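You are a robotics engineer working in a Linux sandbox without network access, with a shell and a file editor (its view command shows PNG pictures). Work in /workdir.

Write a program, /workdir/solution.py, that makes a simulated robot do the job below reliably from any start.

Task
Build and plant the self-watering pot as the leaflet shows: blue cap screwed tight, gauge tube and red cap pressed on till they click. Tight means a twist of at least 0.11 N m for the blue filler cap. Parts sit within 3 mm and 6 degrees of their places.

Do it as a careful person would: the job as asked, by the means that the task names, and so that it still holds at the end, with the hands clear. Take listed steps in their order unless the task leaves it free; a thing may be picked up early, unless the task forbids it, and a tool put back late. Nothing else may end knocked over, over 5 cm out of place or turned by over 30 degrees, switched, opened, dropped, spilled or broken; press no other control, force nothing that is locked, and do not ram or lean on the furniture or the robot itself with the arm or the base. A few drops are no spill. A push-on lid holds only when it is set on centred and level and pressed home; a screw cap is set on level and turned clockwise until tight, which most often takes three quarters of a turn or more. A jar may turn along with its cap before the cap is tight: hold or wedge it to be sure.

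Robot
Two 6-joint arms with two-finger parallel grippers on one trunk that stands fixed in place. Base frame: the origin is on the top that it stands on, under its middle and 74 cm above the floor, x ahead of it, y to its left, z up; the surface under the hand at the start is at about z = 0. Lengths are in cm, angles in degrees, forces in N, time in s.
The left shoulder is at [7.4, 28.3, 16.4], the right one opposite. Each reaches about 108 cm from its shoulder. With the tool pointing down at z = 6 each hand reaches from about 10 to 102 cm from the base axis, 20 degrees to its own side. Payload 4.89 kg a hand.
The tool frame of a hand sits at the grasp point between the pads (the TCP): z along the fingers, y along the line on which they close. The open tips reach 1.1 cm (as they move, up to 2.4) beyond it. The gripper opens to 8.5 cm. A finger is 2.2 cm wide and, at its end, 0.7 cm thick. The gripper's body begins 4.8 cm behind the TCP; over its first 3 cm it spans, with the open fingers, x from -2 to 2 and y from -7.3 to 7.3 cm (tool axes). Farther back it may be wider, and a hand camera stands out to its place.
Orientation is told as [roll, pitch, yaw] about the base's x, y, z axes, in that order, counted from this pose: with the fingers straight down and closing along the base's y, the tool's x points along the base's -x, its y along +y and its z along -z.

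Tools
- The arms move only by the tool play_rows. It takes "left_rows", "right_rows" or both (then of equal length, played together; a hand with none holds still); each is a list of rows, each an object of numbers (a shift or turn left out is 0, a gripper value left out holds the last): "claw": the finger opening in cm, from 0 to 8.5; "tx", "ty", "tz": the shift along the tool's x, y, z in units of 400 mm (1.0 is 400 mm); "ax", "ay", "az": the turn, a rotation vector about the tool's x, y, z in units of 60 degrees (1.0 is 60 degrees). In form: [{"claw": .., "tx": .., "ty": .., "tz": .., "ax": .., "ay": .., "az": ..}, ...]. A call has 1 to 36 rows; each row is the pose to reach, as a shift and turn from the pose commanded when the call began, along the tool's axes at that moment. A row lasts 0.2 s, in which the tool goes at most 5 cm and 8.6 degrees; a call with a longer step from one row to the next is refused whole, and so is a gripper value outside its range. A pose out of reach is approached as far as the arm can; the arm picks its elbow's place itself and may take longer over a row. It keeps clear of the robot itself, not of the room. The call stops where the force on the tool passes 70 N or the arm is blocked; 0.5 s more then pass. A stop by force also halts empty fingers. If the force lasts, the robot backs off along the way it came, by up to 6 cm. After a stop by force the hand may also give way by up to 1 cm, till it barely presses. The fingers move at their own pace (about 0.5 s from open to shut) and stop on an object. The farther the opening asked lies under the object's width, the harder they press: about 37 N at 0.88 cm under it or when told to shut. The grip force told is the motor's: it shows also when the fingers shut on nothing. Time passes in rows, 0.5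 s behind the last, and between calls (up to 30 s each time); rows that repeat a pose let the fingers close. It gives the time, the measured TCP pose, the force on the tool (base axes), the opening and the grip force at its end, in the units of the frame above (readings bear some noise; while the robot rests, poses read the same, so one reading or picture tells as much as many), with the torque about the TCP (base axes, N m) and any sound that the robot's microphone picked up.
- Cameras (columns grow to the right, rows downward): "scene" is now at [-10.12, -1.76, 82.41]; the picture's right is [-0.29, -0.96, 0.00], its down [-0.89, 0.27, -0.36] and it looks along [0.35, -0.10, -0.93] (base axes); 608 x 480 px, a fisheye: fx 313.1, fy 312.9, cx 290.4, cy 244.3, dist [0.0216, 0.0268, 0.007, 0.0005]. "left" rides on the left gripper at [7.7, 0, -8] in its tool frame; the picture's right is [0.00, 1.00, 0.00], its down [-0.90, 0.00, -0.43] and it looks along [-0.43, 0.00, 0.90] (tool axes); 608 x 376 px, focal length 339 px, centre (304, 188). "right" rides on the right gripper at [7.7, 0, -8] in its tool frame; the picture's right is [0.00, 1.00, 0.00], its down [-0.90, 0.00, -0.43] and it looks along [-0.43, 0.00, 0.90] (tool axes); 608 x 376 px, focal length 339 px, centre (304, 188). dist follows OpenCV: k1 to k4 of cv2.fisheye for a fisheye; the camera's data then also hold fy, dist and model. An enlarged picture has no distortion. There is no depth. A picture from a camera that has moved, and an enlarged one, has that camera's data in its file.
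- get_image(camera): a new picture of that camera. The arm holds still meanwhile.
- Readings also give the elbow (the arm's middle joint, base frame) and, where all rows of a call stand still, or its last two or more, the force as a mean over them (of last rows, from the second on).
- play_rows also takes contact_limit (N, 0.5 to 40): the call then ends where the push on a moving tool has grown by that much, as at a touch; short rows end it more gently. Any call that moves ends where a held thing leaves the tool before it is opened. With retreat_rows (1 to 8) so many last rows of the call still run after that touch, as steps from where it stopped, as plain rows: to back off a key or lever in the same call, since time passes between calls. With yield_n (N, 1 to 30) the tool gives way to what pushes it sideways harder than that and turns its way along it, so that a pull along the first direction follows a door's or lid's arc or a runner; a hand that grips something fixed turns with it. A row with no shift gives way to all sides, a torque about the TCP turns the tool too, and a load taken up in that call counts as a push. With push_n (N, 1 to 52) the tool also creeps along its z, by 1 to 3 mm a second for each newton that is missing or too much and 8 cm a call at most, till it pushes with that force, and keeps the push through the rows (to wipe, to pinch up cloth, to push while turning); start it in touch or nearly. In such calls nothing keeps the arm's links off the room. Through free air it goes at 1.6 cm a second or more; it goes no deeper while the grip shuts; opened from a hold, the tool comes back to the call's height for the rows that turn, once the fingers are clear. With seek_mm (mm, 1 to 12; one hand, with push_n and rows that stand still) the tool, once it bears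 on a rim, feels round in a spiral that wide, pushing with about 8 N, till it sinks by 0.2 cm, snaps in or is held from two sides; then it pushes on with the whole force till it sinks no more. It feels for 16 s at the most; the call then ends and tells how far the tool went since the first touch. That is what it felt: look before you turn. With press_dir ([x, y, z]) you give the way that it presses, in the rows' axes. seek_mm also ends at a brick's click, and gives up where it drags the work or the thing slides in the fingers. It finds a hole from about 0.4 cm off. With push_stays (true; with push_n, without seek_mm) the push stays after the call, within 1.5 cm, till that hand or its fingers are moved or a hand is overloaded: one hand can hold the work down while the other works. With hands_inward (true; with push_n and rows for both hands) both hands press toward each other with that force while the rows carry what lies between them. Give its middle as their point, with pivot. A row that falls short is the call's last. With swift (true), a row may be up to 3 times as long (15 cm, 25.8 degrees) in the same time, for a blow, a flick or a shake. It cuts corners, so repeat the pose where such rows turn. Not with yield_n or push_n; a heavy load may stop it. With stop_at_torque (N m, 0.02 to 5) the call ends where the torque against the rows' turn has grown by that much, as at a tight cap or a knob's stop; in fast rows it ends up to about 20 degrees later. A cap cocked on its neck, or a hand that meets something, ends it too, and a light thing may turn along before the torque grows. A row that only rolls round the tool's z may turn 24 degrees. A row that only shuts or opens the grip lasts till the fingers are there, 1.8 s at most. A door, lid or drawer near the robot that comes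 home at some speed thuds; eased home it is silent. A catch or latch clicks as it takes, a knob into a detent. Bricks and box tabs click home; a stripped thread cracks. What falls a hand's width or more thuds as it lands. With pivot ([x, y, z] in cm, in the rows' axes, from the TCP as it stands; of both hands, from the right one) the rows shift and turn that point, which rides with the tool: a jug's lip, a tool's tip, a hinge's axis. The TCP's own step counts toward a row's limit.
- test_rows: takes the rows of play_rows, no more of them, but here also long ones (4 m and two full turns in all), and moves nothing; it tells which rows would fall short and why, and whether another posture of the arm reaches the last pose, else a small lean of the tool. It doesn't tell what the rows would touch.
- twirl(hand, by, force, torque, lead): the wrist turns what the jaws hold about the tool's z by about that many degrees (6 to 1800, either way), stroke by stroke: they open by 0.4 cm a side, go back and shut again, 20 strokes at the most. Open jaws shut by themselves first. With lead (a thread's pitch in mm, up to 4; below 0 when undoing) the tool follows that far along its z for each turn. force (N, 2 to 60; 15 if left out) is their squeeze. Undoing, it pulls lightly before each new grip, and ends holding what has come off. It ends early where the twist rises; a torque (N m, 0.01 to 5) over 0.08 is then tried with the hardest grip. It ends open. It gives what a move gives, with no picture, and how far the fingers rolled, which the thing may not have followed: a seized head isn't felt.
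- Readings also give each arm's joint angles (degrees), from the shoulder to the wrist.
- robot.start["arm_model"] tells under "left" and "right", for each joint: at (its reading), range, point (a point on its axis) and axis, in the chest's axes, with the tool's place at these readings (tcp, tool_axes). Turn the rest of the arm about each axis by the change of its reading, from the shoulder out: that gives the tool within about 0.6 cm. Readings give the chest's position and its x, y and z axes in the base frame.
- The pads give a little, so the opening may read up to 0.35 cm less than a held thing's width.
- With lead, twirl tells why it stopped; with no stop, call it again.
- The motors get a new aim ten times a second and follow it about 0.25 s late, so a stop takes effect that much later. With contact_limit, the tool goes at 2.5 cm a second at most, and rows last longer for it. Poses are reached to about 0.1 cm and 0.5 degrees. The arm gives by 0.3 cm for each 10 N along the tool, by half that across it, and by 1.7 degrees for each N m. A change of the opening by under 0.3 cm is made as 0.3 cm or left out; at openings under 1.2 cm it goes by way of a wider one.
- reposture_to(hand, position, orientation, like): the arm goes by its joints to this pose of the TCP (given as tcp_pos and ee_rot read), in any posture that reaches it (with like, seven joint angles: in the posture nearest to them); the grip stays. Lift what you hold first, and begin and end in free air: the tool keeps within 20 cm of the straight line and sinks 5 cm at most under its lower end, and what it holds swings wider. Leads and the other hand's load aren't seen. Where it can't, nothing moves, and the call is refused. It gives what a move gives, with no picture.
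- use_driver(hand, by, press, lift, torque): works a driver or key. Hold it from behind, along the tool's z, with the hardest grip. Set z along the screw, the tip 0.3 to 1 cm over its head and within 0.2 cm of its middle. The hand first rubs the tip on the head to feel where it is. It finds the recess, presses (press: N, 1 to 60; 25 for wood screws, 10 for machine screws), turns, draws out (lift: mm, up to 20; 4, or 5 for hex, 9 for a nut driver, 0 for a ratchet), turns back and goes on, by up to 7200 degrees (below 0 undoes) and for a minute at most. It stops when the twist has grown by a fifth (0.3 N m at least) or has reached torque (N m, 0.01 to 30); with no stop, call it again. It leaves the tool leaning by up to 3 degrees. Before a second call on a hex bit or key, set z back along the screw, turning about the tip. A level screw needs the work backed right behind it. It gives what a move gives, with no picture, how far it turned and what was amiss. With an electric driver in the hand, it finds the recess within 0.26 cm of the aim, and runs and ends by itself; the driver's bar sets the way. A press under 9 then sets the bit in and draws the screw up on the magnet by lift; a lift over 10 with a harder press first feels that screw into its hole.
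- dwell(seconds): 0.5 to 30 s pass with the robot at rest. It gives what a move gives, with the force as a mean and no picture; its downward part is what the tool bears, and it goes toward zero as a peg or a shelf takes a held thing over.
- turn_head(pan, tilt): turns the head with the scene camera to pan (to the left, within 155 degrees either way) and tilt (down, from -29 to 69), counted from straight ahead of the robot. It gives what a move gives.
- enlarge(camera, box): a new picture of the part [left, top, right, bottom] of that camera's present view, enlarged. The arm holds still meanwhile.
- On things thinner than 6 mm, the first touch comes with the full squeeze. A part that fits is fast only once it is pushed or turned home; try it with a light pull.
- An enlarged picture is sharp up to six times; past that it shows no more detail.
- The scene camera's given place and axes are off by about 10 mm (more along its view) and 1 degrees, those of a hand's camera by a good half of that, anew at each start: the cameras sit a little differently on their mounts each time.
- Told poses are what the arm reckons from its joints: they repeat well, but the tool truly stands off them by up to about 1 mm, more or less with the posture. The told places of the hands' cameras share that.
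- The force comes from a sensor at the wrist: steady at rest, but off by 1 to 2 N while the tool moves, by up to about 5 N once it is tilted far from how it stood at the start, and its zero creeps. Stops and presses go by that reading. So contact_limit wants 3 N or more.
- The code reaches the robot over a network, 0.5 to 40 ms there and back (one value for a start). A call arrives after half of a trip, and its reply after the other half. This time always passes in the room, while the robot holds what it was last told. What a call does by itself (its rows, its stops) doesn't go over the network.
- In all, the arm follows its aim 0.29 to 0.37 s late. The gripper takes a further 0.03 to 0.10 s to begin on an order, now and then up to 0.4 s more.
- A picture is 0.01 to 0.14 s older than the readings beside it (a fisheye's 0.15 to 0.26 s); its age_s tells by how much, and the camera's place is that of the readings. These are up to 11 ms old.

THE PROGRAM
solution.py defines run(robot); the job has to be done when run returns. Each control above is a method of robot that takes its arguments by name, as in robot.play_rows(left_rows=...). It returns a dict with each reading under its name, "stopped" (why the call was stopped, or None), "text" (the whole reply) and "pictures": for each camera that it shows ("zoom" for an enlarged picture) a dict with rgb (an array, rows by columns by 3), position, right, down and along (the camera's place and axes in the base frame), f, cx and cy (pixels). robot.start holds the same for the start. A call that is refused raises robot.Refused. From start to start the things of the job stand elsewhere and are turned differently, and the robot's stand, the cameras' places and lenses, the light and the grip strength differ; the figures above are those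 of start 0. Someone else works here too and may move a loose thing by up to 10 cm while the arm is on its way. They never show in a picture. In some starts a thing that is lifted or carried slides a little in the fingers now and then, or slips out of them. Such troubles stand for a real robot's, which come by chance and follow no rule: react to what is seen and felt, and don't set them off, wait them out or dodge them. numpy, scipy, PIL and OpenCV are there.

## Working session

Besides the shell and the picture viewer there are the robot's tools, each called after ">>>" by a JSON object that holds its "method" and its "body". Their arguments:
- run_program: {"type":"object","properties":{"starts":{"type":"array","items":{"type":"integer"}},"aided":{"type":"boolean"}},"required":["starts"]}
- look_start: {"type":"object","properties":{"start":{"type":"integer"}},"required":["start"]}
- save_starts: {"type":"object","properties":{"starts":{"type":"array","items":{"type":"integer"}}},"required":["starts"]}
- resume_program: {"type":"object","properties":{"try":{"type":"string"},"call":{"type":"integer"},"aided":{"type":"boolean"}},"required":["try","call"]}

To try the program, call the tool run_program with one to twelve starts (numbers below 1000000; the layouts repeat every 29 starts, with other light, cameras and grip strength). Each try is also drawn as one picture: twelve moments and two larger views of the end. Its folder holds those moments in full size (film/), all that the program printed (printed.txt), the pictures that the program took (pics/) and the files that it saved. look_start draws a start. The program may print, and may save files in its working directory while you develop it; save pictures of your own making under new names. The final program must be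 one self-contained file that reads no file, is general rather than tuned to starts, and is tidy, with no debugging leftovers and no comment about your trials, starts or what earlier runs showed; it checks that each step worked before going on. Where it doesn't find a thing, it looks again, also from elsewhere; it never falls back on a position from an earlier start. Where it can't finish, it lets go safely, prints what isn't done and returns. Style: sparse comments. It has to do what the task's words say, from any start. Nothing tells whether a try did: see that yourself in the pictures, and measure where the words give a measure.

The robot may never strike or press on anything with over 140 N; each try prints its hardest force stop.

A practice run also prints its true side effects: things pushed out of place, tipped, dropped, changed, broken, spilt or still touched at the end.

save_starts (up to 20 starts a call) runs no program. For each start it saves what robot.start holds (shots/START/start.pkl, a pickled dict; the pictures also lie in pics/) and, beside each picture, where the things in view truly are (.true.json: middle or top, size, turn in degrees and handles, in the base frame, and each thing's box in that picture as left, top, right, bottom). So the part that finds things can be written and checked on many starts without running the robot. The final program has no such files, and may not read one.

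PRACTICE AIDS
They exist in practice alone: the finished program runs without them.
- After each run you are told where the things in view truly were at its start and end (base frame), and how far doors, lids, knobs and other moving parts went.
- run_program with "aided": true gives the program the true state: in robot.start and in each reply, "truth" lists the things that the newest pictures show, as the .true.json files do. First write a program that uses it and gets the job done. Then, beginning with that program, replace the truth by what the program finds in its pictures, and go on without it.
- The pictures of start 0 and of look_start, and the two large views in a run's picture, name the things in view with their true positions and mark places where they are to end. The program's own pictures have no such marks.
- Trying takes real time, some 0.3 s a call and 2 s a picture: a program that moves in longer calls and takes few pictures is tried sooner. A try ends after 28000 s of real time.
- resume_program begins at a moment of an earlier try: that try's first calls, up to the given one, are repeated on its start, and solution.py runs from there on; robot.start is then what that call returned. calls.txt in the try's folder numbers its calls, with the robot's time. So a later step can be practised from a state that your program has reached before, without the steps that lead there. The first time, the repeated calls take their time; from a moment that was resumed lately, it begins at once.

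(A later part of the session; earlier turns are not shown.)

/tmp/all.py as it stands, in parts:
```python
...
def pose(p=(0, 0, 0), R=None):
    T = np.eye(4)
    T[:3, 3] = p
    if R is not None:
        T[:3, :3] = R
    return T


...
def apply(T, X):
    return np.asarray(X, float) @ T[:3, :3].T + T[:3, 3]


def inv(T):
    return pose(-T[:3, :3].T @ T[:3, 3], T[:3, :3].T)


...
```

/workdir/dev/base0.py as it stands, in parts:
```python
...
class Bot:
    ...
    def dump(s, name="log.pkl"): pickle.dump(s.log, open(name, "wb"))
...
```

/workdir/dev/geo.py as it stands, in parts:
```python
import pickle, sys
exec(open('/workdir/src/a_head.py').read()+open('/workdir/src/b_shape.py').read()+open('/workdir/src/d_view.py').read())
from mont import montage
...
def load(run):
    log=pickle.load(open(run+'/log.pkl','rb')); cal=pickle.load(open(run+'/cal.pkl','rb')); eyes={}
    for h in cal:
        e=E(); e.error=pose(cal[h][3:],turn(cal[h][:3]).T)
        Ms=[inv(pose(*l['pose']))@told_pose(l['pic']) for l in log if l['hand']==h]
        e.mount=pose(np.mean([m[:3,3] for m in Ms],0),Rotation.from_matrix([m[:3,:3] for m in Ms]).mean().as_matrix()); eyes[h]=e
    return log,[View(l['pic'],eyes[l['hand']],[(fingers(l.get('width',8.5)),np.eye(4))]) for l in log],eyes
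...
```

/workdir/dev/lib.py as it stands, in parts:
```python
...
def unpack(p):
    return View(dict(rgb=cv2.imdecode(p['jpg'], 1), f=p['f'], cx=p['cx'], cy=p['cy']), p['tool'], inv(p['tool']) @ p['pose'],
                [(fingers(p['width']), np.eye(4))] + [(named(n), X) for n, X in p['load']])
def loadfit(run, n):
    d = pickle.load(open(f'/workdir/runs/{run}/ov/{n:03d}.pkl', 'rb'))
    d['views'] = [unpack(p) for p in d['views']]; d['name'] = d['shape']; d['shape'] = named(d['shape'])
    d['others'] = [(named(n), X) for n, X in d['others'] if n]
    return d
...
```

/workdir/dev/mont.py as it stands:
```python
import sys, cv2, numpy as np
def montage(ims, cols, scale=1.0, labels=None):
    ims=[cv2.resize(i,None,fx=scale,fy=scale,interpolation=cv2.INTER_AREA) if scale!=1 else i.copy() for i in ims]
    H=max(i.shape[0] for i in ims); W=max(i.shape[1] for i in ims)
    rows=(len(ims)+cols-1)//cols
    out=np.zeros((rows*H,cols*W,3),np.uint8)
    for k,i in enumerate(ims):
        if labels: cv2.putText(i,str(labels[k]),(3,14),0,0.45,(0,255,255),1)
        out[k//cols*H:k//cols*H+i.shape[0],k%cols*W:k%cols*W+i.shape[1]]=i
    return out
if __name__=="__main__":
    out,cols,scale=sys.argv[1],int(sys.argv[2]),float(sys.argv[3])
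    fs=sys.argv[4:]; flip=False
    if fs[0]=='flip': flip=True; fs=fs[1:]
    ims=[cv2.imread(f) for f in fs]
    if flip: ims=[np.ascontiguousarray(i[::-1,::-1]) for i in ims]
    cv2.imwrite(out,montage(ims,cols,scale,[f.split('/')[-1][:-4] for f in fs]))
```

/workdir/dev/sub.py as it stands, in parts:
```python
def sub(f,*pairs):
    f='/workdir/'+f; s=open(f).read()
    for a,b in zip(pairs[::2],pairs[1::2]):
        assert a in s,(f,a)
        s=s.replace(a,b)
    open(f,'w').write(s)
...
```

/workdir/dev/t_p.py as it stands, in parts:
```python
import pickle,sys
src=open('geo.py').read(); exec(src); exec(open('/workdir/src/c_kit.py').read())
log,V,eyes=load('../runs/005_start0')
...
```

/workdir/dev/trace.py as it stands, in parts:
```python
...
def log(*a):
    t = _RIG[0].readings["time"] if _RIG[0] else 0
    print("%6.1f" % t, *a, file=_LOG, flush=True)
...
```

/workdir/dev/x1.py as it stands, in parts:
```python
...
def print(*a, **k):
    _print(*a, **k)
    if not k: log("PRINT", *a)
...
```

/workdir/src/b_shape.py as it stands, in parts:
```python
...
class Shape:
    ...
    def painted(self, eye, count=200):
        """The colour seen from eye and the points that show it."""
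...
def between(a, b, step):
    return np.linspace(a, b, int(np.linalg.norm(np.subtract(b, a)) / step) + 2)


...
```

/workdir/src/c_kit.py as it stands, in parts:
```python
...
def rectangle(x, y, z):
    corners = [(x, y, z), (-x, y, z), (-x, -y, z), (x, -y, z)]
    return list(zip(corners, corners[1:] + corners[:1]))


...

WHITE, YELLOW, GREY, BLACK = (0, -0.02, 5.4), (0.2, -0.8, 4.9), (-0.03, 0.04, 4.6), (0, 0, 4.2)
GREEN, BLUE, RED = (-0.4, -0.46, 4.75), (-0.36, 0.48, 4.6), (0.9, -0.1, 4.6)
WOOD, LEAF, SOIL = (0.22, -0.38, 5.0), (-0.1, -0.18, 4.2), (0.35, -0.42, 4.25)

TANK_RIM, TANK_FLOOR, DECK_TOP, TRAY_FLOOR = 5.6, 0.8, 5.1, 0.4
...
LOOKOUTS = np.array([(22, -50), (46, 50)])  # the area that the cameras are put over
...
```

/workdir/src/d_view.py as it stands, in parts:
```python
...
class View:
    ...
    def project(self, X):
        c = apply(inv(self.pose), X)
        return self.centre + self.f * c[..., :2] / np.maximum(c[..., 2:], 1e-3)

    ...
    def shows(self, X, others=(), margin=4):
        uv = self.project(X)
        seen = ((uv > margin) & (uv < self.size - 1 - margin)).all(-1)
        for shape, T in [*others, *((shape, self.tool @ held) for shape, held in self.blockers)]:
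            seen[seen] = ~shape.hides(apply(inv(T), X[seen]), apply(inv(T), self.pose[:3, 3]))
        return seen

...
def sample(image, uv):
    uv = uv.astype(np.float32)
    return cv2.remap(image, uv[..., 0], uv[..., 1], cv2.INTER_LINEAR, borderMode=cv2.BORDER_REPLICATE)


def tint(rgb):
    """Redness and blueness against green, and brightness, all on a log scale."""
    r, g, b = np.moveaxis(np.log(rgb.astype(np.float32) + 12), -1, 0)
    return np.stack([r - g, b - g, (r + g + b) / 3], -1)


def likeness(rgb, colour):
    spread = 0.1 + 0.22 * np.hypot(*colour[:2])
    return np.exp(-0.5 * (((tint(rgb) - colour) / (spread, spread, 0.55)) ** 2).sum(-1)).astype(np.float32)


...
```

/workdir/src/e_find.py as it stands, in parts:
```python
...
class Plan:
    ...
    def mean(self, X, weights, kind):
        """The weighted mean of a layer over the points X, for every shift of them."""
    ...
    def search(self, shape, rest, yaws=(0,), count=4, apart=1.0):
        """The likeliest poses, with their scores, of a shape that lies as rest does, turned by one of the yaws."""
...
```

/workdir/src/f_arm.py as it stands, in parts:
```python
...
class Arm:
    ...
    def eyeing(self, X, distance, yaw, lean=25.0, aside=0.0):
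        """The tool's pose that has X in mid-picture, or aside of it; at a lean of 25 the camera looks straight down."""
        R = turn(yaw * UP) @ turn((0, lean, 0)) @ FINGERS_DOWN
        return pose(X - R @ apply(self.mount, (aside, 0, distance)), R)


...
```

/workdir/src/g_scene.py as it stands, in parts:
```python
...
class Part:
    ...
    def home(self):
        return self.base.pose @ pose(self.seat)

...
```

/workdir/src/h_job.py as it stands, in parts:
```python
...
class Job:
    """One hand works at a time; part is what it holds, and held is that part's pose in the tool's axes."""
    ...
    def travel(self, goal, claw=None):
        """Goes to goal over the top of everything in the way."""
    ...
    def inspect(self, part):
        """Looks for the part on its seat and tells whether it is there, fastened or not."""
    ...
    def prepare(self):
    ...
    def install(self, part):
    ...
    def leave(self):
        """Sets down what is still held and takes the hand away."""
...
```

```bash
cd /workdir && python3 dev/mont.py /tmp/m.png 2 1 runs/032_start28502/ov/035.jpg runs/032_start28502/ov/072.jpg; cat > /tmp/t3.py <<'E'
import glob,collections,numpy as np
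np.set_printoptions(precision=2,suppress=True,linewidth=170)
R=collections.defaultdict(list)
for d in sorted(glob.glob('/workdir/runs/02[6-9]_start*')+glob.glob('/workdir/runs/03*_start*')):
    try: L=open(d+'/log.txt').read().splitlines()
    except: continue
    best={}
    for l in L:
        w=l.split()
        if len(w)>5 and w[1][0]=='#' and w[2] in('survey1','inspect','refit1'):
            k=(w[2],w[3],w[0] if w[2]!='survey1' else 0); q,p=float(w[4][1:]),float(w[5][1:])
            if q>best.get(k,(0,))[0]: best[k]=(q,p)
    for k,v in best.items():
        if v[0]>.35: R[k[:2]].append(v)
for k in sorted(R):
    r=np.array(R[k]); print(k,len(r),'q',np.percentile(r[:,0],[0,5,50]),'p',np.percentile(r[:,1],[0,5,50]))
E
python3 /tmp/t3.py
```

```text
('inspect', 'BLUE_CAP') 82 q [0.66 0.69 0.76] p [0.35 0.49 0.64]
('inspect', 'DECK') 58 q [0.64 0.66 0.76] p [0.4  0.49 0.64]
('inspect', 'FLOAT') 53 q [0.45 0.7  0.8 ] p [0.04 0.42 0.55]
('inspect', 'PLANT') 33 q [0.45 0.51 0.62] p [0.35 0.44 0.58]
('inspect', 'POT') 39 q [0.49 0.7  0.79] p [0.22 0.37 0.58]
('inspect', 'RED_CAP') 32 q [0.79 0.8  0.85] p [0.4  0.56 0.65]
('inspect', 'STRAINER') 48 q [0.49 0.82 0.89] p [0.02 0.24 0.68]
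('inspect', 'TUBE') 40 q [0.38 0.59 0.73] p [1. 1. 1.]
('inspect', 'WICK') 56 q [0.54 0.62 0.73] p [0.32 0.39 0.5 ]
('refit1', 'BLUE_CAP') 94 q [0.66 0.69 0.8 ] p [0.29 0.33 0.46]
('refit1', 'DECK') 128 q [0.54 0.69 0.78] p [0.34 0.44 0.55]
('refit1', 'FLOAT') 124 q [0.39 0.74 0.86] p [0.43 0.48 0.63]
('refit1', 'PLANT') 120 q [0.42 0.51 0.65] p [0.1 0.3 0.5]
('refit1', 'POT') 93 q [0.47 0.57 0.79] p [0.14 0.17 0.22]
('refit1', 'RED_CAP') 76 q [0.63 0.74 0.89] p [0.11 0.25 0.41]
('refit1', 'STRAINER') 115 q [0.39 0.82 0.87] p [0.17 0.3  0.53]
('refit1', 'TUBE') 98 q [0.39 0.51 0.69] p [1. 1. 1.]
('refit1', 'WICK') 131 q [0.49 0.76 0.83] p [0.03 0.33 0.52]
('survey1', 'BLUE_CAP') 66 q [0.67 0.7  0.81] p [0.39 0.48 0.56]
('survey1', 'DECK') 66 q [0.54 0.71 0.78] p [0.49 0.57 0.7 ]
('survey1', 'FLOAT') 66 q [0.58 0.65 0.76] p [0.58 0.7  0.77]
('survey1', 'PLANT') 66 q [0.5  0.51 0.56] p [0.27 0.35 0.51]
('survey1', 'POT') 66 q [0.81 0.83 0.87] p [0.13 0.28 0.4 ]
('survey1', 'RED_CAP') 66 q [0.75 0.82 0.9 ] p [0.45 0.48 0.58]
('survey1', 'STRAINER') 66 q [0.8  0.83 0.87] p [0.54 0.57 0.7 ]
('survey1', 'TUBE') 65 q [0.45 0.47 0.53] p [1. 1. 1.]
('survey1', 'WICK') 66 q [0.5  0.55 0.69] p [0.45 0.6  0.73]
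```

View /tmp/m.png

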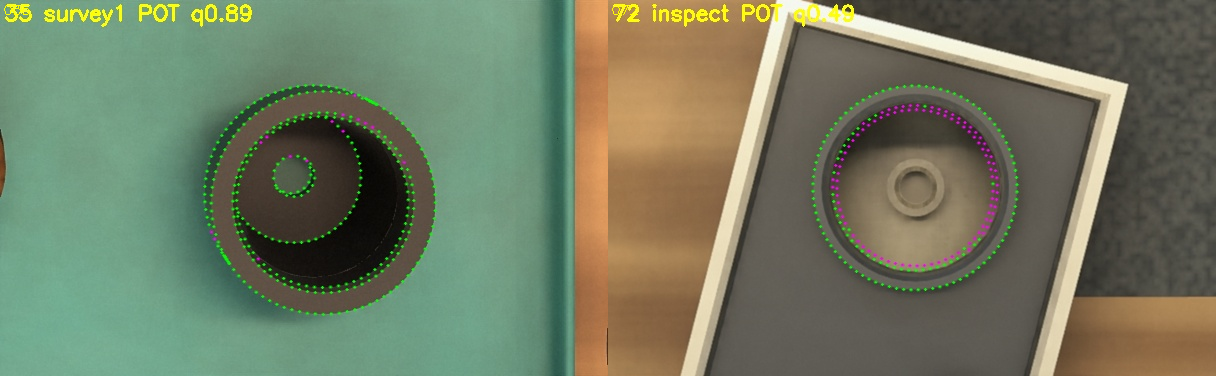

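```bash
cd /workdir && cat > /tmp/t4.py <<'E'
exec(open('dev/lib.py').read())
from multiprocessing import Pool
RIM=np.vstack([between(a,b,.3) for a,b in rectangle(8.3,5.05,TANK_RIM)])
def one(d):
    try: L=open(d+'/log.txt').read().splitlines()
    except: return []
    run=d.split('/')[-1]; arm='left'; out=[]; best={}; ncam=0; rim={}; fing={}
    for l in L:
        w=l.split()
        if len(w)<2: continue
        if w[1]=='camera': ncam+=1; arm='left' if ncam==1 else 'right'
        if w[1]=='grasp': arm='left' if ' left ' in l else 'right'
        if len(w)>5 and w[1][0]=='#':
            n=int(w[1][1:]); q=float(w[4][1:])
            if w[2]=='survey1' and q>best.get(w[3],(.5,))[0]: best[w[3]]=(q,n,arm)
            if w[2]=='track_assembly' and q>.5:
                p=pickle.load(open(f'{d}/ov/{n:03d}.pkl','rb')); v=unpack(p['views'][0]); X=apply(p['T2'],RIM); X=X[v.shows(X)]
                if len(X)>20:
                    c=sample(v.rgb,v.project(X)[None])[0]; rim.setdefault(arm,[]).append([*np.median(tint(c),0),(c.max(1)>250).mean()])
    for name,(q,n,arm) in best.items():
        if name=='TUBE' or arm not in rim: continue
        f=loadfit(run,n); v=f['views'][0]; T=f['T2']; col,X=f['shape'].painted(apply(inv(T),v.pose[:3,3])); X=apply(T,X); X=X[v.shows(X,f['others'])]
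        out.append((run,name,arm,np.median(rim[arm],0),tint(sample(v.rgb,v.project(X)[None])[0]),col))
    return out
if __name__=='__main__':
    with Pool(8) as P: R=sum(P.map(one,sorted(glob.glob('runs/02[6-9]_start*')+glob.glob('runs/03*_start*'))),[])
    pickle.dump(R,open('/tmp/tints.pkl','wb'))
    for name in sorted({r[1] for r in R}):
        r=[x for x in R if x[1]==name]; A=np.array([x[3] for x in r]); B=np.array([np.median(x[4],0) for x in r])
        sl=[np.polyfit(A[:,i],B[:,i],1)[0] for i in range(3)]
        print(name,len(r),'nominal',np.array(r[0][5]),'mean',B.mean(0),'sd',B.std(0),'slope',np.array(sl),'sd after',(B-A[:,:3]).std(0),'min',B.min(0),'max',B.max(0))
    A=np.array([x[3] for x in R]); print('rim mean',A.mean(0),'sd',A.std(0),A.min(0),A.max(0))
    for x in R:
        if x[1]=='POT' and ('28502' in x[0] or np.abs(np.median(x[4],0)[:2]).max()>.1): print(x[0],x[3],np.percentile(x[4],[15,50,85],axis=0).ravel())
E
nproc; python3 /tmp/t4.py
```

```text
2
BLUE_CAP 62 nominal [-0.36  0.48  4.6 ] mean [-0.31  0.44  4.61] sd [0.14 0.05 0.13] slope [0.79 1.44 0.79] sd after [0.14 0.03 0.12] min [-0.51  0.24  4.22] max [-0.07  0.54  4.81]
DECK 66 nominal [-0.03  0.04  4.6 ] mean [-0.02  0.03  4.61] sd [0.03 0.03 0.11] slope [1.25 1.03 0.89] sd after [0.01 0.02 0.08] min [-0.07 -0.05  4.4 ] max [0.04 0.11 4.92]
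FLOAT 66 nominal [ 0.2 -0.8  4.9] mean [ 0.19 -0.76  4.9 ] sd [0.03 0.06 0.12] slope [1.17 1.34 0.76] sd after [0.02 0.04 0.1 ] min [ 0.1  -0.91  4.69] max [ 0.25 -0.58  5.16]
PLANT 57 nominal [-0.1  -0.18  4.2 ] mean [-0.18 -0.15  4.38] sd [0.04 0.04 0.14] slope [0.98 1.24 0.98] sd after [0.03 0.02 0.11] min [-0.27 -0.31  3.98] max [-0.05 -0.08  4.71]
POT 59 nominal [0.  0.  4.2] mean [-0.04 -0.    4.  ] sd [0.04 0.03 0.11] slope [1.11 0.94 0.74] sd after [0.03 0.02 0.1 ] min [-0.11 -0.14  3.63] max [0.1  0.06 4.22]
RED_CAP 59 nominal [ 0.9 -0.1  4.6] mean [ 0.82 -0.11  4.62] sd [0.12 0.07 0.14] slope [1.12 1.2  0.91] sd after [0.12 0.06 0.12] min [ 0.61 -0.3   4.34] max [ 1.08 -0.02  4.88]
STRAINER 59 nominal [-0.4  -0.46  4.75] mean [-0.42 -0.43  4.81] sd [0.06 0.07 0.14] slope [1.34 0.92 1.01] sd after [0.05 0.07 0.12] min [-0.58 -0.55  4.49] max [-0.27 -0.31  5.04]
WICK 65 nominal [ 0.   -0.02  5.4 ] mean [ 0.03 -0.03  5.31] sd [0.02 0.03 0.1 ] slope [0.91 0.83 0.63] sd after [0.01 0.01 0.09] min [-0.02 -0.11  5.04] max [0.07 0.02 5.48]
rim mean [ 0.02 -0.06  5.43  0.16] sd [0.02 0.03 0.09 0.23] [-0.04 -0.14  5.14  0.  ] [0.08 0.   5.58 0.98]
026_start27 [ 0.02 -0.04  5.5   0.  ] [-0.25  0.    2.89 -0.1   0.    3.63  0.    0.04  4.32]
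031_start46020 [-0.04 -0.01  5.47  0.13] [-0.35  0.02  3.13 -0.11  0.04  3.98 -0.06  0.05  4.54]
032_start28502 [ 0.   -0.14  5.54  0.84] [-0.12 -0.17  3.36  0.1  -0.14  4.11  0.15 -0.08  4.54]
032_start28503 [-0.03 -0.05  5.31  0.  ] [-0.3   0.02  3.2  -0.11  0.04  3.93 -0.07  0.06  4.37]
```

```bash
cd /workdir && cat > /tmp/t5.py <<'E'
exec(open('dev/lib.py').read())
from multiprocessing import Pool
def one(d):
    try: L=open(d+'/log.txt').read().splitlines()
    except: return []
    run=d.split('/')[-1]; out=[]
    for l in L:
        w=l.split()
        if len(w)>5 and w[1][0]=='#' and w[2] in('survey1','refit1','inspect','note_holder','sightings1') and w[3]!='TUBE' and float(w[4][1:])>.38:
            f=loadfit(run,int(w[1][1:])); v=f['views'][-1]; T=f['T2']; col,X=f['shape'].painted(apply(inv(T),v.pose[:3,3]),60); X=apply(T,X); X=X[v.shows(X,f['others'])]
            if len(X): out.append((run,int(w[1][1:]),w[2],w[3],float(w[4][1:]),tint(sample(v.rgb,v.project(X)[None])[0]),col))
    return out
if __name__=='__main__':
    with Pool(2) as P: R=sum(P.map(one,sorted(glob.glob('runs/028_start*')+glob.glob('runs/03*_start*'))),[])
    pickle.dump(R,open('/tmp/tints2.pkl','wb')); print(len(R))
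E
time python3 /tmp/t5.py; cat > /tmp/t6.py <<'E'
import pickle,numpy as np,collections
np.set_printoptions(precision=2,suppress=True,linewidth=170)
R=pickle.load(open('/tmp/tints2.pkl','rb'))
NEW={(0,-.02,5.4):(.03,-.03,5.3),(0,0,4.2):(-.02,0,3.95),(-.36,.48,4.6):(-.32,.45,4.5),(.9,-.1,4.6):(.85,-.1,4.5),(-.4,-.46,4.75):(-.4,-.43,4.7),(.2,-.8,4.9):(.2,-.78,4.85),(-.03,.04,4.6):(-.02,.03,4.55)}
def p(t,c,a,b): s=a+b*np.hypot(*c[:2]); return np.exp(-.5*(((t-c)/(s,s,.55))**2).sum(-1)).mean()
G=collections.defaultdict(list)
for run,n,who,name,q,t,c in R:
    G[('H' if name[0]=='H' else name,who if q>.55 or name=='PLANT' and q>.48 else 'weak')].append((p(t,c,.1,.22),p(t,NEW.get(tuple(c),c),.15,.15)))
for k in sorted(G):
    a=np.array(G[k]); print(k,len(a),'old',np.percentile(a[:,0],[0,5,50,95]),'new',np.percentile(a[:,1],[0,5,50,95]))
E
python3 /tmp/t6.py
```

```text
1890
('BLUE_CAP', 'inspect') 92 old [0.39 0.48 0.58 0.69] new [0.42 0.51 0.63 0.72]
('BLUE_CAP', 'refit1') 54 old [0.25 0.31 0.42 0.54] new [0.3  0.33 0.43 0.52]
('BLUE_CAP', 'sightings1') 2 old [0.61 0.61 0.63 0.64] new [0.63 0.63 0.63 0.63]
('BLUE_CAP', 'survey1') 42 old [0.34 0.41 0.55 0.7 ] new [0.41 0.42 0.5  0.68]
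('DECK', 'inspect') 75 old [0.4  0.48 0.65 0.74] new [0.58 0.61 0.73 0.79]
('DECK', 'refit1') 84 old [0.34 0.44 0.55 0.65] new [0.47 0.52 0.63 0.73]
('DECK', 'sightings1') 2 old [0.69 0.69 0.7  0.71] new [0.75 0.75 0.77 0.78]
('DECK', 'survey1') 40 old [0.57 0.61 0.72 0.78] new [0.58 0.67 0.79 0.85]
('DECK', 'weak') 4 old [0.48 0.49 0.52 0.53] new [0.61 0.61 0.62 0.65]
('FLOAT', 'inspect') 58 old [0.34 0.36 0.5  0.64] new [0.36 0.38 0.53 0.65]
('FLOAT', 'refit1') 74 old [0.44 0.51 0.66 0.74] new [0.45 0.5  0.66 0.74]
('FLOAT', 'sightings1') 3 old [0.48 0.49 0.64 0.68] new [0.46 0.48 0.63 0.66]
('FLOAT', 'survey1') 42 old [0.62 0.69 0.76 0.81] new [0.61 0.69 0.75 0.8 ]
('FLOAT', 'weak') 6 old [0.04 0.04 0.55 0.63] new [0.04 0.04 0.56 0.61]
('H', 'note_holder') 168 old [0.42 0.46 0.62 0.82] new [0.46 0.5  0.65 0.85]
('H', 'weak') 82 old [0.4  0.43 0.59 0.72] new [0.43 0.46 0.61 0.73]
('PLANT', 'inspect') 39 old [0.29 0.44 0.59 0.68] new [0.4  0.51 0.65 0.73]
('PLANT', 'refit1') 82 old [0.22 0.3  0.5  0.63] new [0.28 0.38 0.57 0.67]
('PLANT', 'sightings1') 22 old [0.02 0.03 0.51 0.63] new [0.03 0.04 0.56 0.63]
('PLANT', 'survey1') 42 old [0.27 0.34 0.51 0.6 ] new [0.39 0.44 0.57 0.66]
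('PLANT', 'weak') 96 old [0.   0.03 0.56 0.79] new [0.   0.04 0.61 0.79]
('POT', 'inspect') 47 old [0.34 0.37 0.6  0.68] new [0.5  0.57 0.62 0.75]
('POT', 'refit1') 56 old [0.17 0.21 0.27 0.32] new [0.26 0.27 0.33 0.39]
('POT', 'sightings1') 75 old [0.27 0.34 0.58 0.7 ] new [0.27 0.32 0.54 0.71]
('POT', 'survey1') 42 old [0.12 0.29 0.41 0.49] new [0.28 0.43 0.52 0.58]
('POT', 'weak') 64 old [0.19 0.3  0.66 0.78] new [0.31 0.35 0.62 0.75]
('RED_CAP', 'inspect') 34 old [0.41 0.52 0.63 0.69] new [0.39 0.5  0.6  0.65]
('RED_CAP', 'refit1') 48 old [0.09 0.2  0.37 0.57] new [0.11 0.22 0.39 0.58]
('RED_CAP', 'sightings1') 3 old [0.47 0.47 0.54 0.55] new [0.46 0.47 0.53 0.54]
('RED_CAP', 'survey1') 42 old [0.44 0.49 0.57 0.64] new [0.42 0.47 0.54 0.61]
('STRAINER', 'inspect') 45 old [0.02 0.6  0.68 0.78] new [0.03 0.63 0.7  0.8 ]
('STRAINER', 'refit1') 66 old [0.13 0.28 0.54 0.65] new [0.16 0.33 0.56 0.67]
('STRAINER', 'sightings1') 9 old [0.32 0.33 0.46 0.76] new [0.38 0.38 0.52 0.74]
('STRAINER', 'survey1') 42 old [0.54 0.59 0.71 0.8 ] new [0.56 0.59 0.7  0.81]
('STRAINER', 'weak') 10 old [0.02 0.02 0.36 0.51] new [0.03 0.03 0.37 0.51]
('WICK', 'inspect') 64 old [0.34 0.38 0.5  0.69] new [0.48 0.52 0.64 0.75]
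('WICK', 'refit1') 70 old [0.3  0.33 0.5  0.65] new [0.38 0.42 0.62 0.74]
('WICK', 'sightings1') 11 old [0.59 0.6  0.71 0.94] new [0.65 0.65 0.73 0.91]
('WICK', 'survey1') 37 old [0.42 0.57 0.71 0.8 ] new [0.64 0.74 0.79 0.85]
('WICK', 'weak') 16 old [0.02 0.07 0.5  0.79] new [0.11 0.13 0.54 0.81]
real	0m3.865s
user	0m6.134s
sys	0m0.210s
```

```bash
cd /workdir && python3 - <<'E'
exec(open('/workdir/dev/sub.py').read())
sub('src/c_kit.py','''WHITE, YELLOW, GREY, BLACK = (0, -0.02, 5.4), (0.2, -0.8, 4.9), (-0.03, 0.04, 4.6), (0, 0, 4.2)
GREEN, BLUE, RED = (-0.4, -0.46, 4.75), (-0.36, 0.48, 4.6), (0.9, -0.1, 4.6)
''','''WHITE, YELLOW, GREY, BLACK = (0.03, -0.03, 5.3), (0.2, -0.78, 4.85), (-0.02, 0.03, 4.55), (-0.02, 0, 3.95)
GREEN, BLUE, RED = (-0.4, -0.43, 4.7), (-0.32, 0.45, 4.5), (0.85, -0.1, 4.5)
''')
sub('src/d_view.py','spread = 0.1 + 0.22 * np.hypot(*colour[:2])','spread = 0.15 + 0.15 * np.hypot(*colour[:2])')
E
cat > dev/x5.py <<'E'

# empty and filled seats from the lookouts
_RG = np.random.default_rng(int((re.findall(r"start(\d+)", _os.getcwd()) or [0])[-1]))
def _looks(job, part, tag):
    keep = part.pose, part.placed
    part.placed = False
    x, y = part.home[:2, 3]
    for name, (dx, dy, h) in (("above", (*_RG.uniform(-2, 2, 2), 34)), ("aside", (0, 12 * job.arm.side, 32)), ("other", (0, -12 * job.arm.side, 32))):
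        job.travel(job.arm.eyeing(np.r_[np.clip((x + dx, y + dy), *LOOKOUTS), 0], h, 0), 8.5)
        part.pose = None
        try: r = job.inspect(part)
        except Trouble: r = "lost"
        log("SEAT", tag, name, _N[0], r, job.scene.parts.index(part))
    part.pose, part.placed = keep
    if part.placed: part.pose = part.home
def run(robot):
    job = Job(robot); job.prepare()
    for part in job.scene.parts:
        _looks(job, part, "empty"); job.install(part); _looks(job, part, "full")
    job.leave()
E
dev/build.sh dev/trace.py dev/x1.py dev/x5.py
```

```text
1688 solution.py
```

>>> {"method": "run_program", "body": {"starts": [28502,60001,60002,60003,60004,60005], "aided": true}}

```text
start 28502: the program ran to its end; ended at 814 s after 562 calls; force stops 0; side effects: none; picture: runs/033_start28502/film.png
truly, at the start (base frame, cm): pot tank middle [38.5, 4.6, 2.8], turned -15.0 degrees; grey deck middle [48.9, 35.1, 2.4], turned -8.0 degrees; green strainer middle [33.1, -25.4, 2.1], turned -16.0 degrees; black inner pot middle [41.0, -21.0, 2.6], turned -90.0 degrees; baby alocasia middle [40.3, -31.0, 4.5], turned -90.0 degrees; blue filler cap middle [34.9, -36.2, 1.6], turned 24.0 degrees; clear gauge tube middle [28.0, 25.5, 2.9], turned -90.0 degrees; red gauge cap middle [25.7, -9.3, 0.7], turned 73.0 degrees; self-watering pot leaflet middle [61.4, 2.0, 13.3], turned -90.0 degrees; teal planter tray middle [35.0, -26.0, 0.8], turned -90.0 degrees; blue planter tray middle [35.0, 32.0, 0.8], turned -90.0 degrees
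truly, at the end (base frame, cm): pot tank middle [38.6, 4.6, 2.8], turned -15.0 degrees; clay wick middle [34.8, 5.6, 2.2], turned -75.0 degrees; yellow float middle [41.2, 6.8, 4.6], turned -141.0 degrees; grey deck middle [38.6, 4.6, 5.5], turned -15.0 degrees; black inner pot middle [34.8, 5.6, 5.3], turned -74.0 degrees; baby alocasia middle [34.9, 5.9, 7.7], turned -15.0 degrees; blue filler cap middle [43.1, 1.3, 6.4], turned 130.0 degrees; clear gauge tube middle [41.3, 6.8, 7.6], turned -104.0 degrees; red gauge cap middle [41.3, 6.8, 10.0], turned 88.0 degrees
red cap: the red cap is not where it was

start 60001: the program ran to its end; ended at 773 s after 510 calls; force stops 0; side effects: none; picture: runs/033_start60001/film.png
truly, at the start (base frame, cm): pot tank middle [39.6, 7.2, 2.8], turned 155.0 degrees; grey deck middle [39.5, 25.2, 2.1], turned -97.0 degrees; green strainer middle [25.6, -31.2, 2.1], turned 73.0 degrees; black inner pot middle [40.5, -21.9, 2.6], turned -92.0 degrees; baby alocasia middle [39.5, -31.8, 4.5], turned -92.0 degrees; blue filler cap middle [24.3, -9.6, 1.2], turned -23.0 degrees; red gauge cap middle [34.3, -21.1, 1.1], turned -79.0 degrees; self-watering pot leaflet middle [61.3, -2.1, 13.3], turned -88.0 degrees; teal planter tray middle [34.3, -26.7, 0.8], turned -92.0 degrees; blue planter tray middle [35.0, 32.0, 0.8], turned -90.0 degrees; tube plug middle [54.3, -57.0, 0.7], turned 90.0 degrees
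truly, at the end (base frame, cm): pot tank middle [39.6, 7.2, 2.8], turned 155.0 degrees; clay wick middle [43.3, 5.5, 2.2], turned -145.0 degrees; yellow float middle [36.6, 5.5, 4.6], turned -136.0 degrees; grey deck middle [39.6, 7.2, 5.5], turned 154.0 degrees; black inner pot middle [43.3, 5.4, 5.3], turned -57.0 degrees; baby alocasia middle [43.1, 5.2, 7.7], turned 155.0 degrees; blue filler cap middle [35.8, 11.3, 6.4], turned 14.0 degrees; clear gauge tube middle [36.6, 5.6, 7.6], turned -115.0 degrees; red gauge cap middle [36.6, 5.6, 10.0], turned -75.0 degrees

start 60002: the program ran to its end; ended at 780 s after 534 calls; force stops 0; side effects: none; picture: runs/033_start60002/film.png
truly, at the start (base frame, cm): pot tank middle [29.4, -0.6, 2.8], turned -120.0 degrees; yellow float middle [23.0, 32.0, 4.2], turned -90.0 degrees; grey deck middle [34.9, 24.9, 2.1], turned 40.0 degrees; green strainer middle [28.5, -39.4, 1.7], turned -143.0 degrees; black inner pot middle [36.0, -21.0, 2.6], turned -90.0 degrees; baby alocasia middle [35.3, -31.0, 4.5], turned -90.0 degrees; blue filler cap middle [20.2, -42.9, 1.2], turned -124.0 degrees; clear gauge tube middle [23.0, 25.5, 2.9], turned -90.0 degrees; red gauge cap middle [29.9, -22.9, 1.1], turned 128.0 degrees; self-watering pot leaflet middle [55.5, 3.0, 13.3], turned -90.0 degrees; teal planter tray middle [30.0, -26.0, 0.8], turned -90.0 degrees; blue planter tray middle [30.0, 32.0, 0.8], turned -90.0 degrees
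truly, at the end (base frame, cm): pot tank middle [29.4, -0.5, 2.8], turned -121.0 degrees; clay wick middle [31.4, 2.9, 2.2], turned -150.0 degrees; yellow float middle [30.8, -3.7, 4.6], turned -118.0 degrees; grey deck middle [29.4, -0.4, 5.5], turned -121.0 degrees; black inner pot middle [31.4, 3.0, 5.3], turned -75.0 degrees; baby alocasia middle [31.7, 2.9, 7.7], turned -120.0 degrees; blue filler cap middle [25.0, -3.9, 6.4], turned 12.0 degrees; clear gauge tube middle [30.8, -3.5, 7.6], turned -90.0 degrees; red gauge cap middle [30.8, -3.5, 10.0], turned 111.0 degrees

start 60003: the program ran to its end; ended at 755 s after 521 calls; force stops 0; side effects: none; picture: runs/033_start60003/film.png
truly, at the start (base frame, cm): pot tank middle [38.1, -2.2, 2.8], turned -95.0 degrees; grey deck middle [40.3, 26.2, 2.1], turned -40.0 degrees; green strainer middle [26.1, -9.7, 1.7], turned -32.0 degrees; black inner pot middle [41.0, -21.0, 2.6], turned -90.0 degrees; baby alocasia middle [40.3, -31.0, 4.5], turned -90.0 degrees; blue filler cap middle [27.6, -24.6, 1.6], turned -105.0 degrees; red gauge cap middle [32.8, -45.0, 0.7], turned 83.0 degrees; self-watering pot leaflet middle [60.5, 3.0, 13.3], turned -90.0 degrees; blue planter tray middle [35.0, 32.0, 0.8], turned -90.0 degrees; teal planter tray middle [35.0, -26.0, 0.8], turned -90.0 degrees
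truly, at the end (base frame, cm): pot tank middle [38.1, -2.2, 2.8], turned -95.0 degrees; clay wick middle [38.5, 1.9, 2.2], turned -81.0 degrees; yellow float middle [40.7, -4.5, 4.6], turned -144.0 degrees; grey deck middle [38.2, -2.1, 5.5], turned -95.0 degrees; black inner pot middle [38.5, 1.9, 5.3], turned -33.0 degrees; baby alocasia middle [38.8, 1.9, 7.7], turned -95.0 degrees; blue filler cap middle [35.8, -7.1, 6.4], turned -124.0 degrees; clear gauge tube middle [40.8, -4.3, 7.6], turned -110.0 degrees; red gauge cap middle [40.8, -4.3, 10.0], turned 112.0 degrees
red cap: the red cap is not where it was

start 60004: the program ran to its end; ended at 754 s after 502 calls; force stops 0; side effects: none; picture: runs/033_start60004/film.png
truly, at the start (base frame, cm): pot tank middle [36.6, 1.8, 2.8], turned -97.0 degrees; grey deck middle [32.3, 32.9, 1.8], turned -101.0 degrees; green strainer middle [22.0, -10.2, 1.7], turned 119.0 degrees; black inner pot middle [35.0, -21.8, 2.6], turned -91.0 degrees; baby alocasia middle [34.0, -31.8, 4.5], turned -91.0 degrees; blue filler cap middle [26.5, -36.0, 1.6], turned 35.0 degrees; red gauge cap middle [26.9, -9.5, 0.7], turned -31.0 degrees; self-watering pot leaflet middle [55.5, 3.0, 13.3], turned -90.0 degrees
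truly, at the end (base frame, cm): pot tank middle [36.6, 1.8, 2.8], turned -97.0 degrees; clay wick middle [37.2, 5.8, 2.2], turned -125.0 degrees; yellow float middle [39.1, -0.6, 4.6], turned -90.0 degrees; grey deck middle [36.7, 1.9, 5.5], turned -97.0 degrees; black inner pot middle [37.2, 5.8, 5.3], turned -53.0 degrees; baby alocasia middle [37.5, 5.8, 7.7], turned -97.0 degrees; blue filler cap middle [34.1, -3.0, 6.4], turned 179.0 degrees; clear gauge tube middle [39.2, -0.5, 7.6], turned -127.0 degrees; red gauge cap middle [39.2, -0.5, 10.0], turned -24.0 degrees

start 60005: the program ran to its end; ended at 789 s after 523 calls; force stops 0; side effects: none; picture: runs/033_start60005/film.png
truly, at the start (base frame, cm): pot tank middle [36.8, 3.5, 2.8], turned 56.0 degrees; yellow float middle [28.0, 32.0, 4.2], turned -90.0 degrees; grey deck middle [41.0, 34.9, 2.1], turned 38.0 degrees; green strainer middle [32.4, -20.9, 2.1], turned 14.0 degrees; black inner pot middle [40.3, -20.5, 2.6], turned -93.0 degrees; baby alocasia middle [39.1, -30.5, 4.5], turned -93.0 degrees; blue filler cap middle [31.2, -15.8, 1.6], turned 32.0 degrees; clear gauge tube middle [28.0, 25.5, 2.9], turned -90.0 degrees; red gauge cap middle [31.9, -32.5, 1.1], turned 133.0 degrees; self-watering pot leaflet middle [60.8, 3.6, 13.3], turned -91.0 degrees; blue planter tray middle [35.0, 32.0, 0.8], turned -90.0 degrees; teal planter tray middle [34.1, -25.2, 0.8], turned -93.0 degrees
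truly, at the end (base frame, cm): pot tank middle [36.8, 3.5, 2.8], turned 56.0 degrees; clay wick middle [34.6, 0.2, 2.2], turned -79.0 degrees; yellow float middle [35.6, 6.7, 4.6], turned -97.0 degrees; grey deck middle [36.8, 3.5, 5.5], turned 56.0 degrees; black inner pot middle [34.6, 0.2, 5.3], turned -52.0 degrees; baby alocasia middle [34.3, 0.4, 7.7], turned 56.0 degrees; blue filler cap middle [41.4, 6.7, 6.4], turned -15.0 degrees; clear gauge tube middle [35.6, 6.8, 7.6], turned -93.0 degrees; red gauge cap middle [35.6, 6.8, 10.0], turned -174.0 degrees
```

```bash
cd /workdir; cat > dev/seats.py <<'E'
import glob,collections,numpy as np,sys,re
np.set_printoptions(precision=2,suppress=True,linewidth=170)
R=collections.defaultdict(list)
for d in sorted(glob.glob('/workdir/runs/%s_start*'%sys.argv[1])):
    F={}
    for l in open(d+'/log.txt'):
        w=l.split()
        if len(w)>5 and w[1][0]=='#': F[int(w[1][1:])]=(w[3],float(w[4][1:]),float(w[5][1:]),np.linalg.norm([float(x) for x in re.search(r' d \[(.*?)\]',l).group(1).split()]))
        if len(w)>3 and w[1]=='SEAT':
            n=int(w[4])
            if w[5]=='lost': R[(int(w[6]),'lost',w[2],w[3])].append((0,0,0,0)); continue
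            a,b=F[n-1],F[n]; best=a if a[1]>=b[1]-.16 else b
            R[(int(w[6]),a[0],w[2],'above' if w[3]=='above' else 'side')].append((best[1],best[2],best[3],w[5]=='True'))
for k in sorted(R):
    r=np.array(R[k],float); print(*k,'n',len(r),'yes',int(r[:,3].sum()),'q',r[:,0].min(),r[:,0].max(),'p',r[:,1].min(),r[:,1].max())
E
python3 dev/seats.py 033
```

```text
0 WICK empty above n 6 yes 6 q 0.59 0.64 p 0.17 0.7
0 WICK empty side n 12 yes 0 q 0.23 0.31 p 0.17 0.77
0 WICK full above n 6 yes 6 q 0.81 0.91 p 0.59 0.87
0 WICK full side n 12 yes 12 q 0.67 0.84 p 0.54 0.84
1 FLOAT empty above n 6 yes 0 q 0.32 0.54 p 0.02 0.09
1 FLOAT empty side n 12 yes 0 q 0.2 0.27 p 0.02 0.09
1 FLOAT full above n 6 yes 6 q 0.51 0.77 p 0.63 0.8
1 FLOAT full side n 12 yes 12 q 0.75 0.86 p 0.46 0.63
2 DECK empty above n 6 yes 0 q 0.35 0.39 p 0.18 0.44
2 DECK empty side n 12 yes 3 q 0.28 0.45 p 0.17 0.44
2 DECK full above n 6 yes 6 q 0.74 0.81 p 0.61 0.89
2 DECK full side n 12 yes 12 q 0.68 0.82 p 0.6 0.85
3 STRAINER empty above n 6 yes 0 q 0.51 0.66 p 0.02 0.05
3 STRAINER empty side n 12 yes 0 q 0.33 0.57 p 0.02 0.05
3 STRAINER full above n 6 yes 6 q 0.82 0.93 p 0.58 0.9
3 STRAINER full side n 12 yes 12 q 0.88 0.93 p 0.53 0.77
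4 BLUE_CAP empty above n 6 yes 0 q 0.07 0.2 p 0.0 0.08
4 BLUE_CAP empty side n 12 yes 0 q 0.13 0.29 p 0.0 0.09
4 BLUE_CAP full above n 6 yes 6 q 0.84 0.92 p 0.58 0.73
4 BLUE_CAP full side n 12 yes 12 q 0.7 0.82 p 0.56 0.72
5 TUBE empty above n 6 yes 0 q 0.12 0.2 p 1.0 1.0
5 TUBE empty side n 12 yes 0 q 0.08 0.16 p 1.0 1.0
5 TUBE full above n 6 yes 6 q 0.53 0.67 p 1.0 1.0
5 TUBE full side n 12 yes 12 q 0.61 0.78 p 1.0 1.0
6 RED_CAP empty above n 6 yes 0 q 0.09 0.21 p 0.01 0.02
6 RED_CAP empty side n 12 yes 0 q 0.13 0.25 p 0.0 0.03
6 RED_CAP full above n 6 yes 6 q 0.88 0.97 p 0.64 0.69
6 RED_CAP full side n 12 yes 12 q 0.78 0.87 p 0.41 0.63
7 POT empty above n 6 yes 6 q 0.48 0.55 p 0.11 0.57
7 POT empty side n 12 yes 3 q 0.32 0.51 p 0.17 0.71
7 POT full above n 6 yes 6 q 0.64 0.7 p 0.25 0.77
7 POT full side n 12 yes 12 q 0.74 0.85 p 0.28 0.79
8 PLANT empty above n 6 yes 0 q 0.29 0.37 p 0.26 0.44
8 PLANT empty side n 12 yes 0 q 0.28 0.37 p 0.21 0.4
8 PLANT full above n 6 yes 6 q 0.43 0.55 p 0.53 0.7
8 PLANT full side n 12 yes 12 q 0.5 0.64 p 0.51 0.69
```

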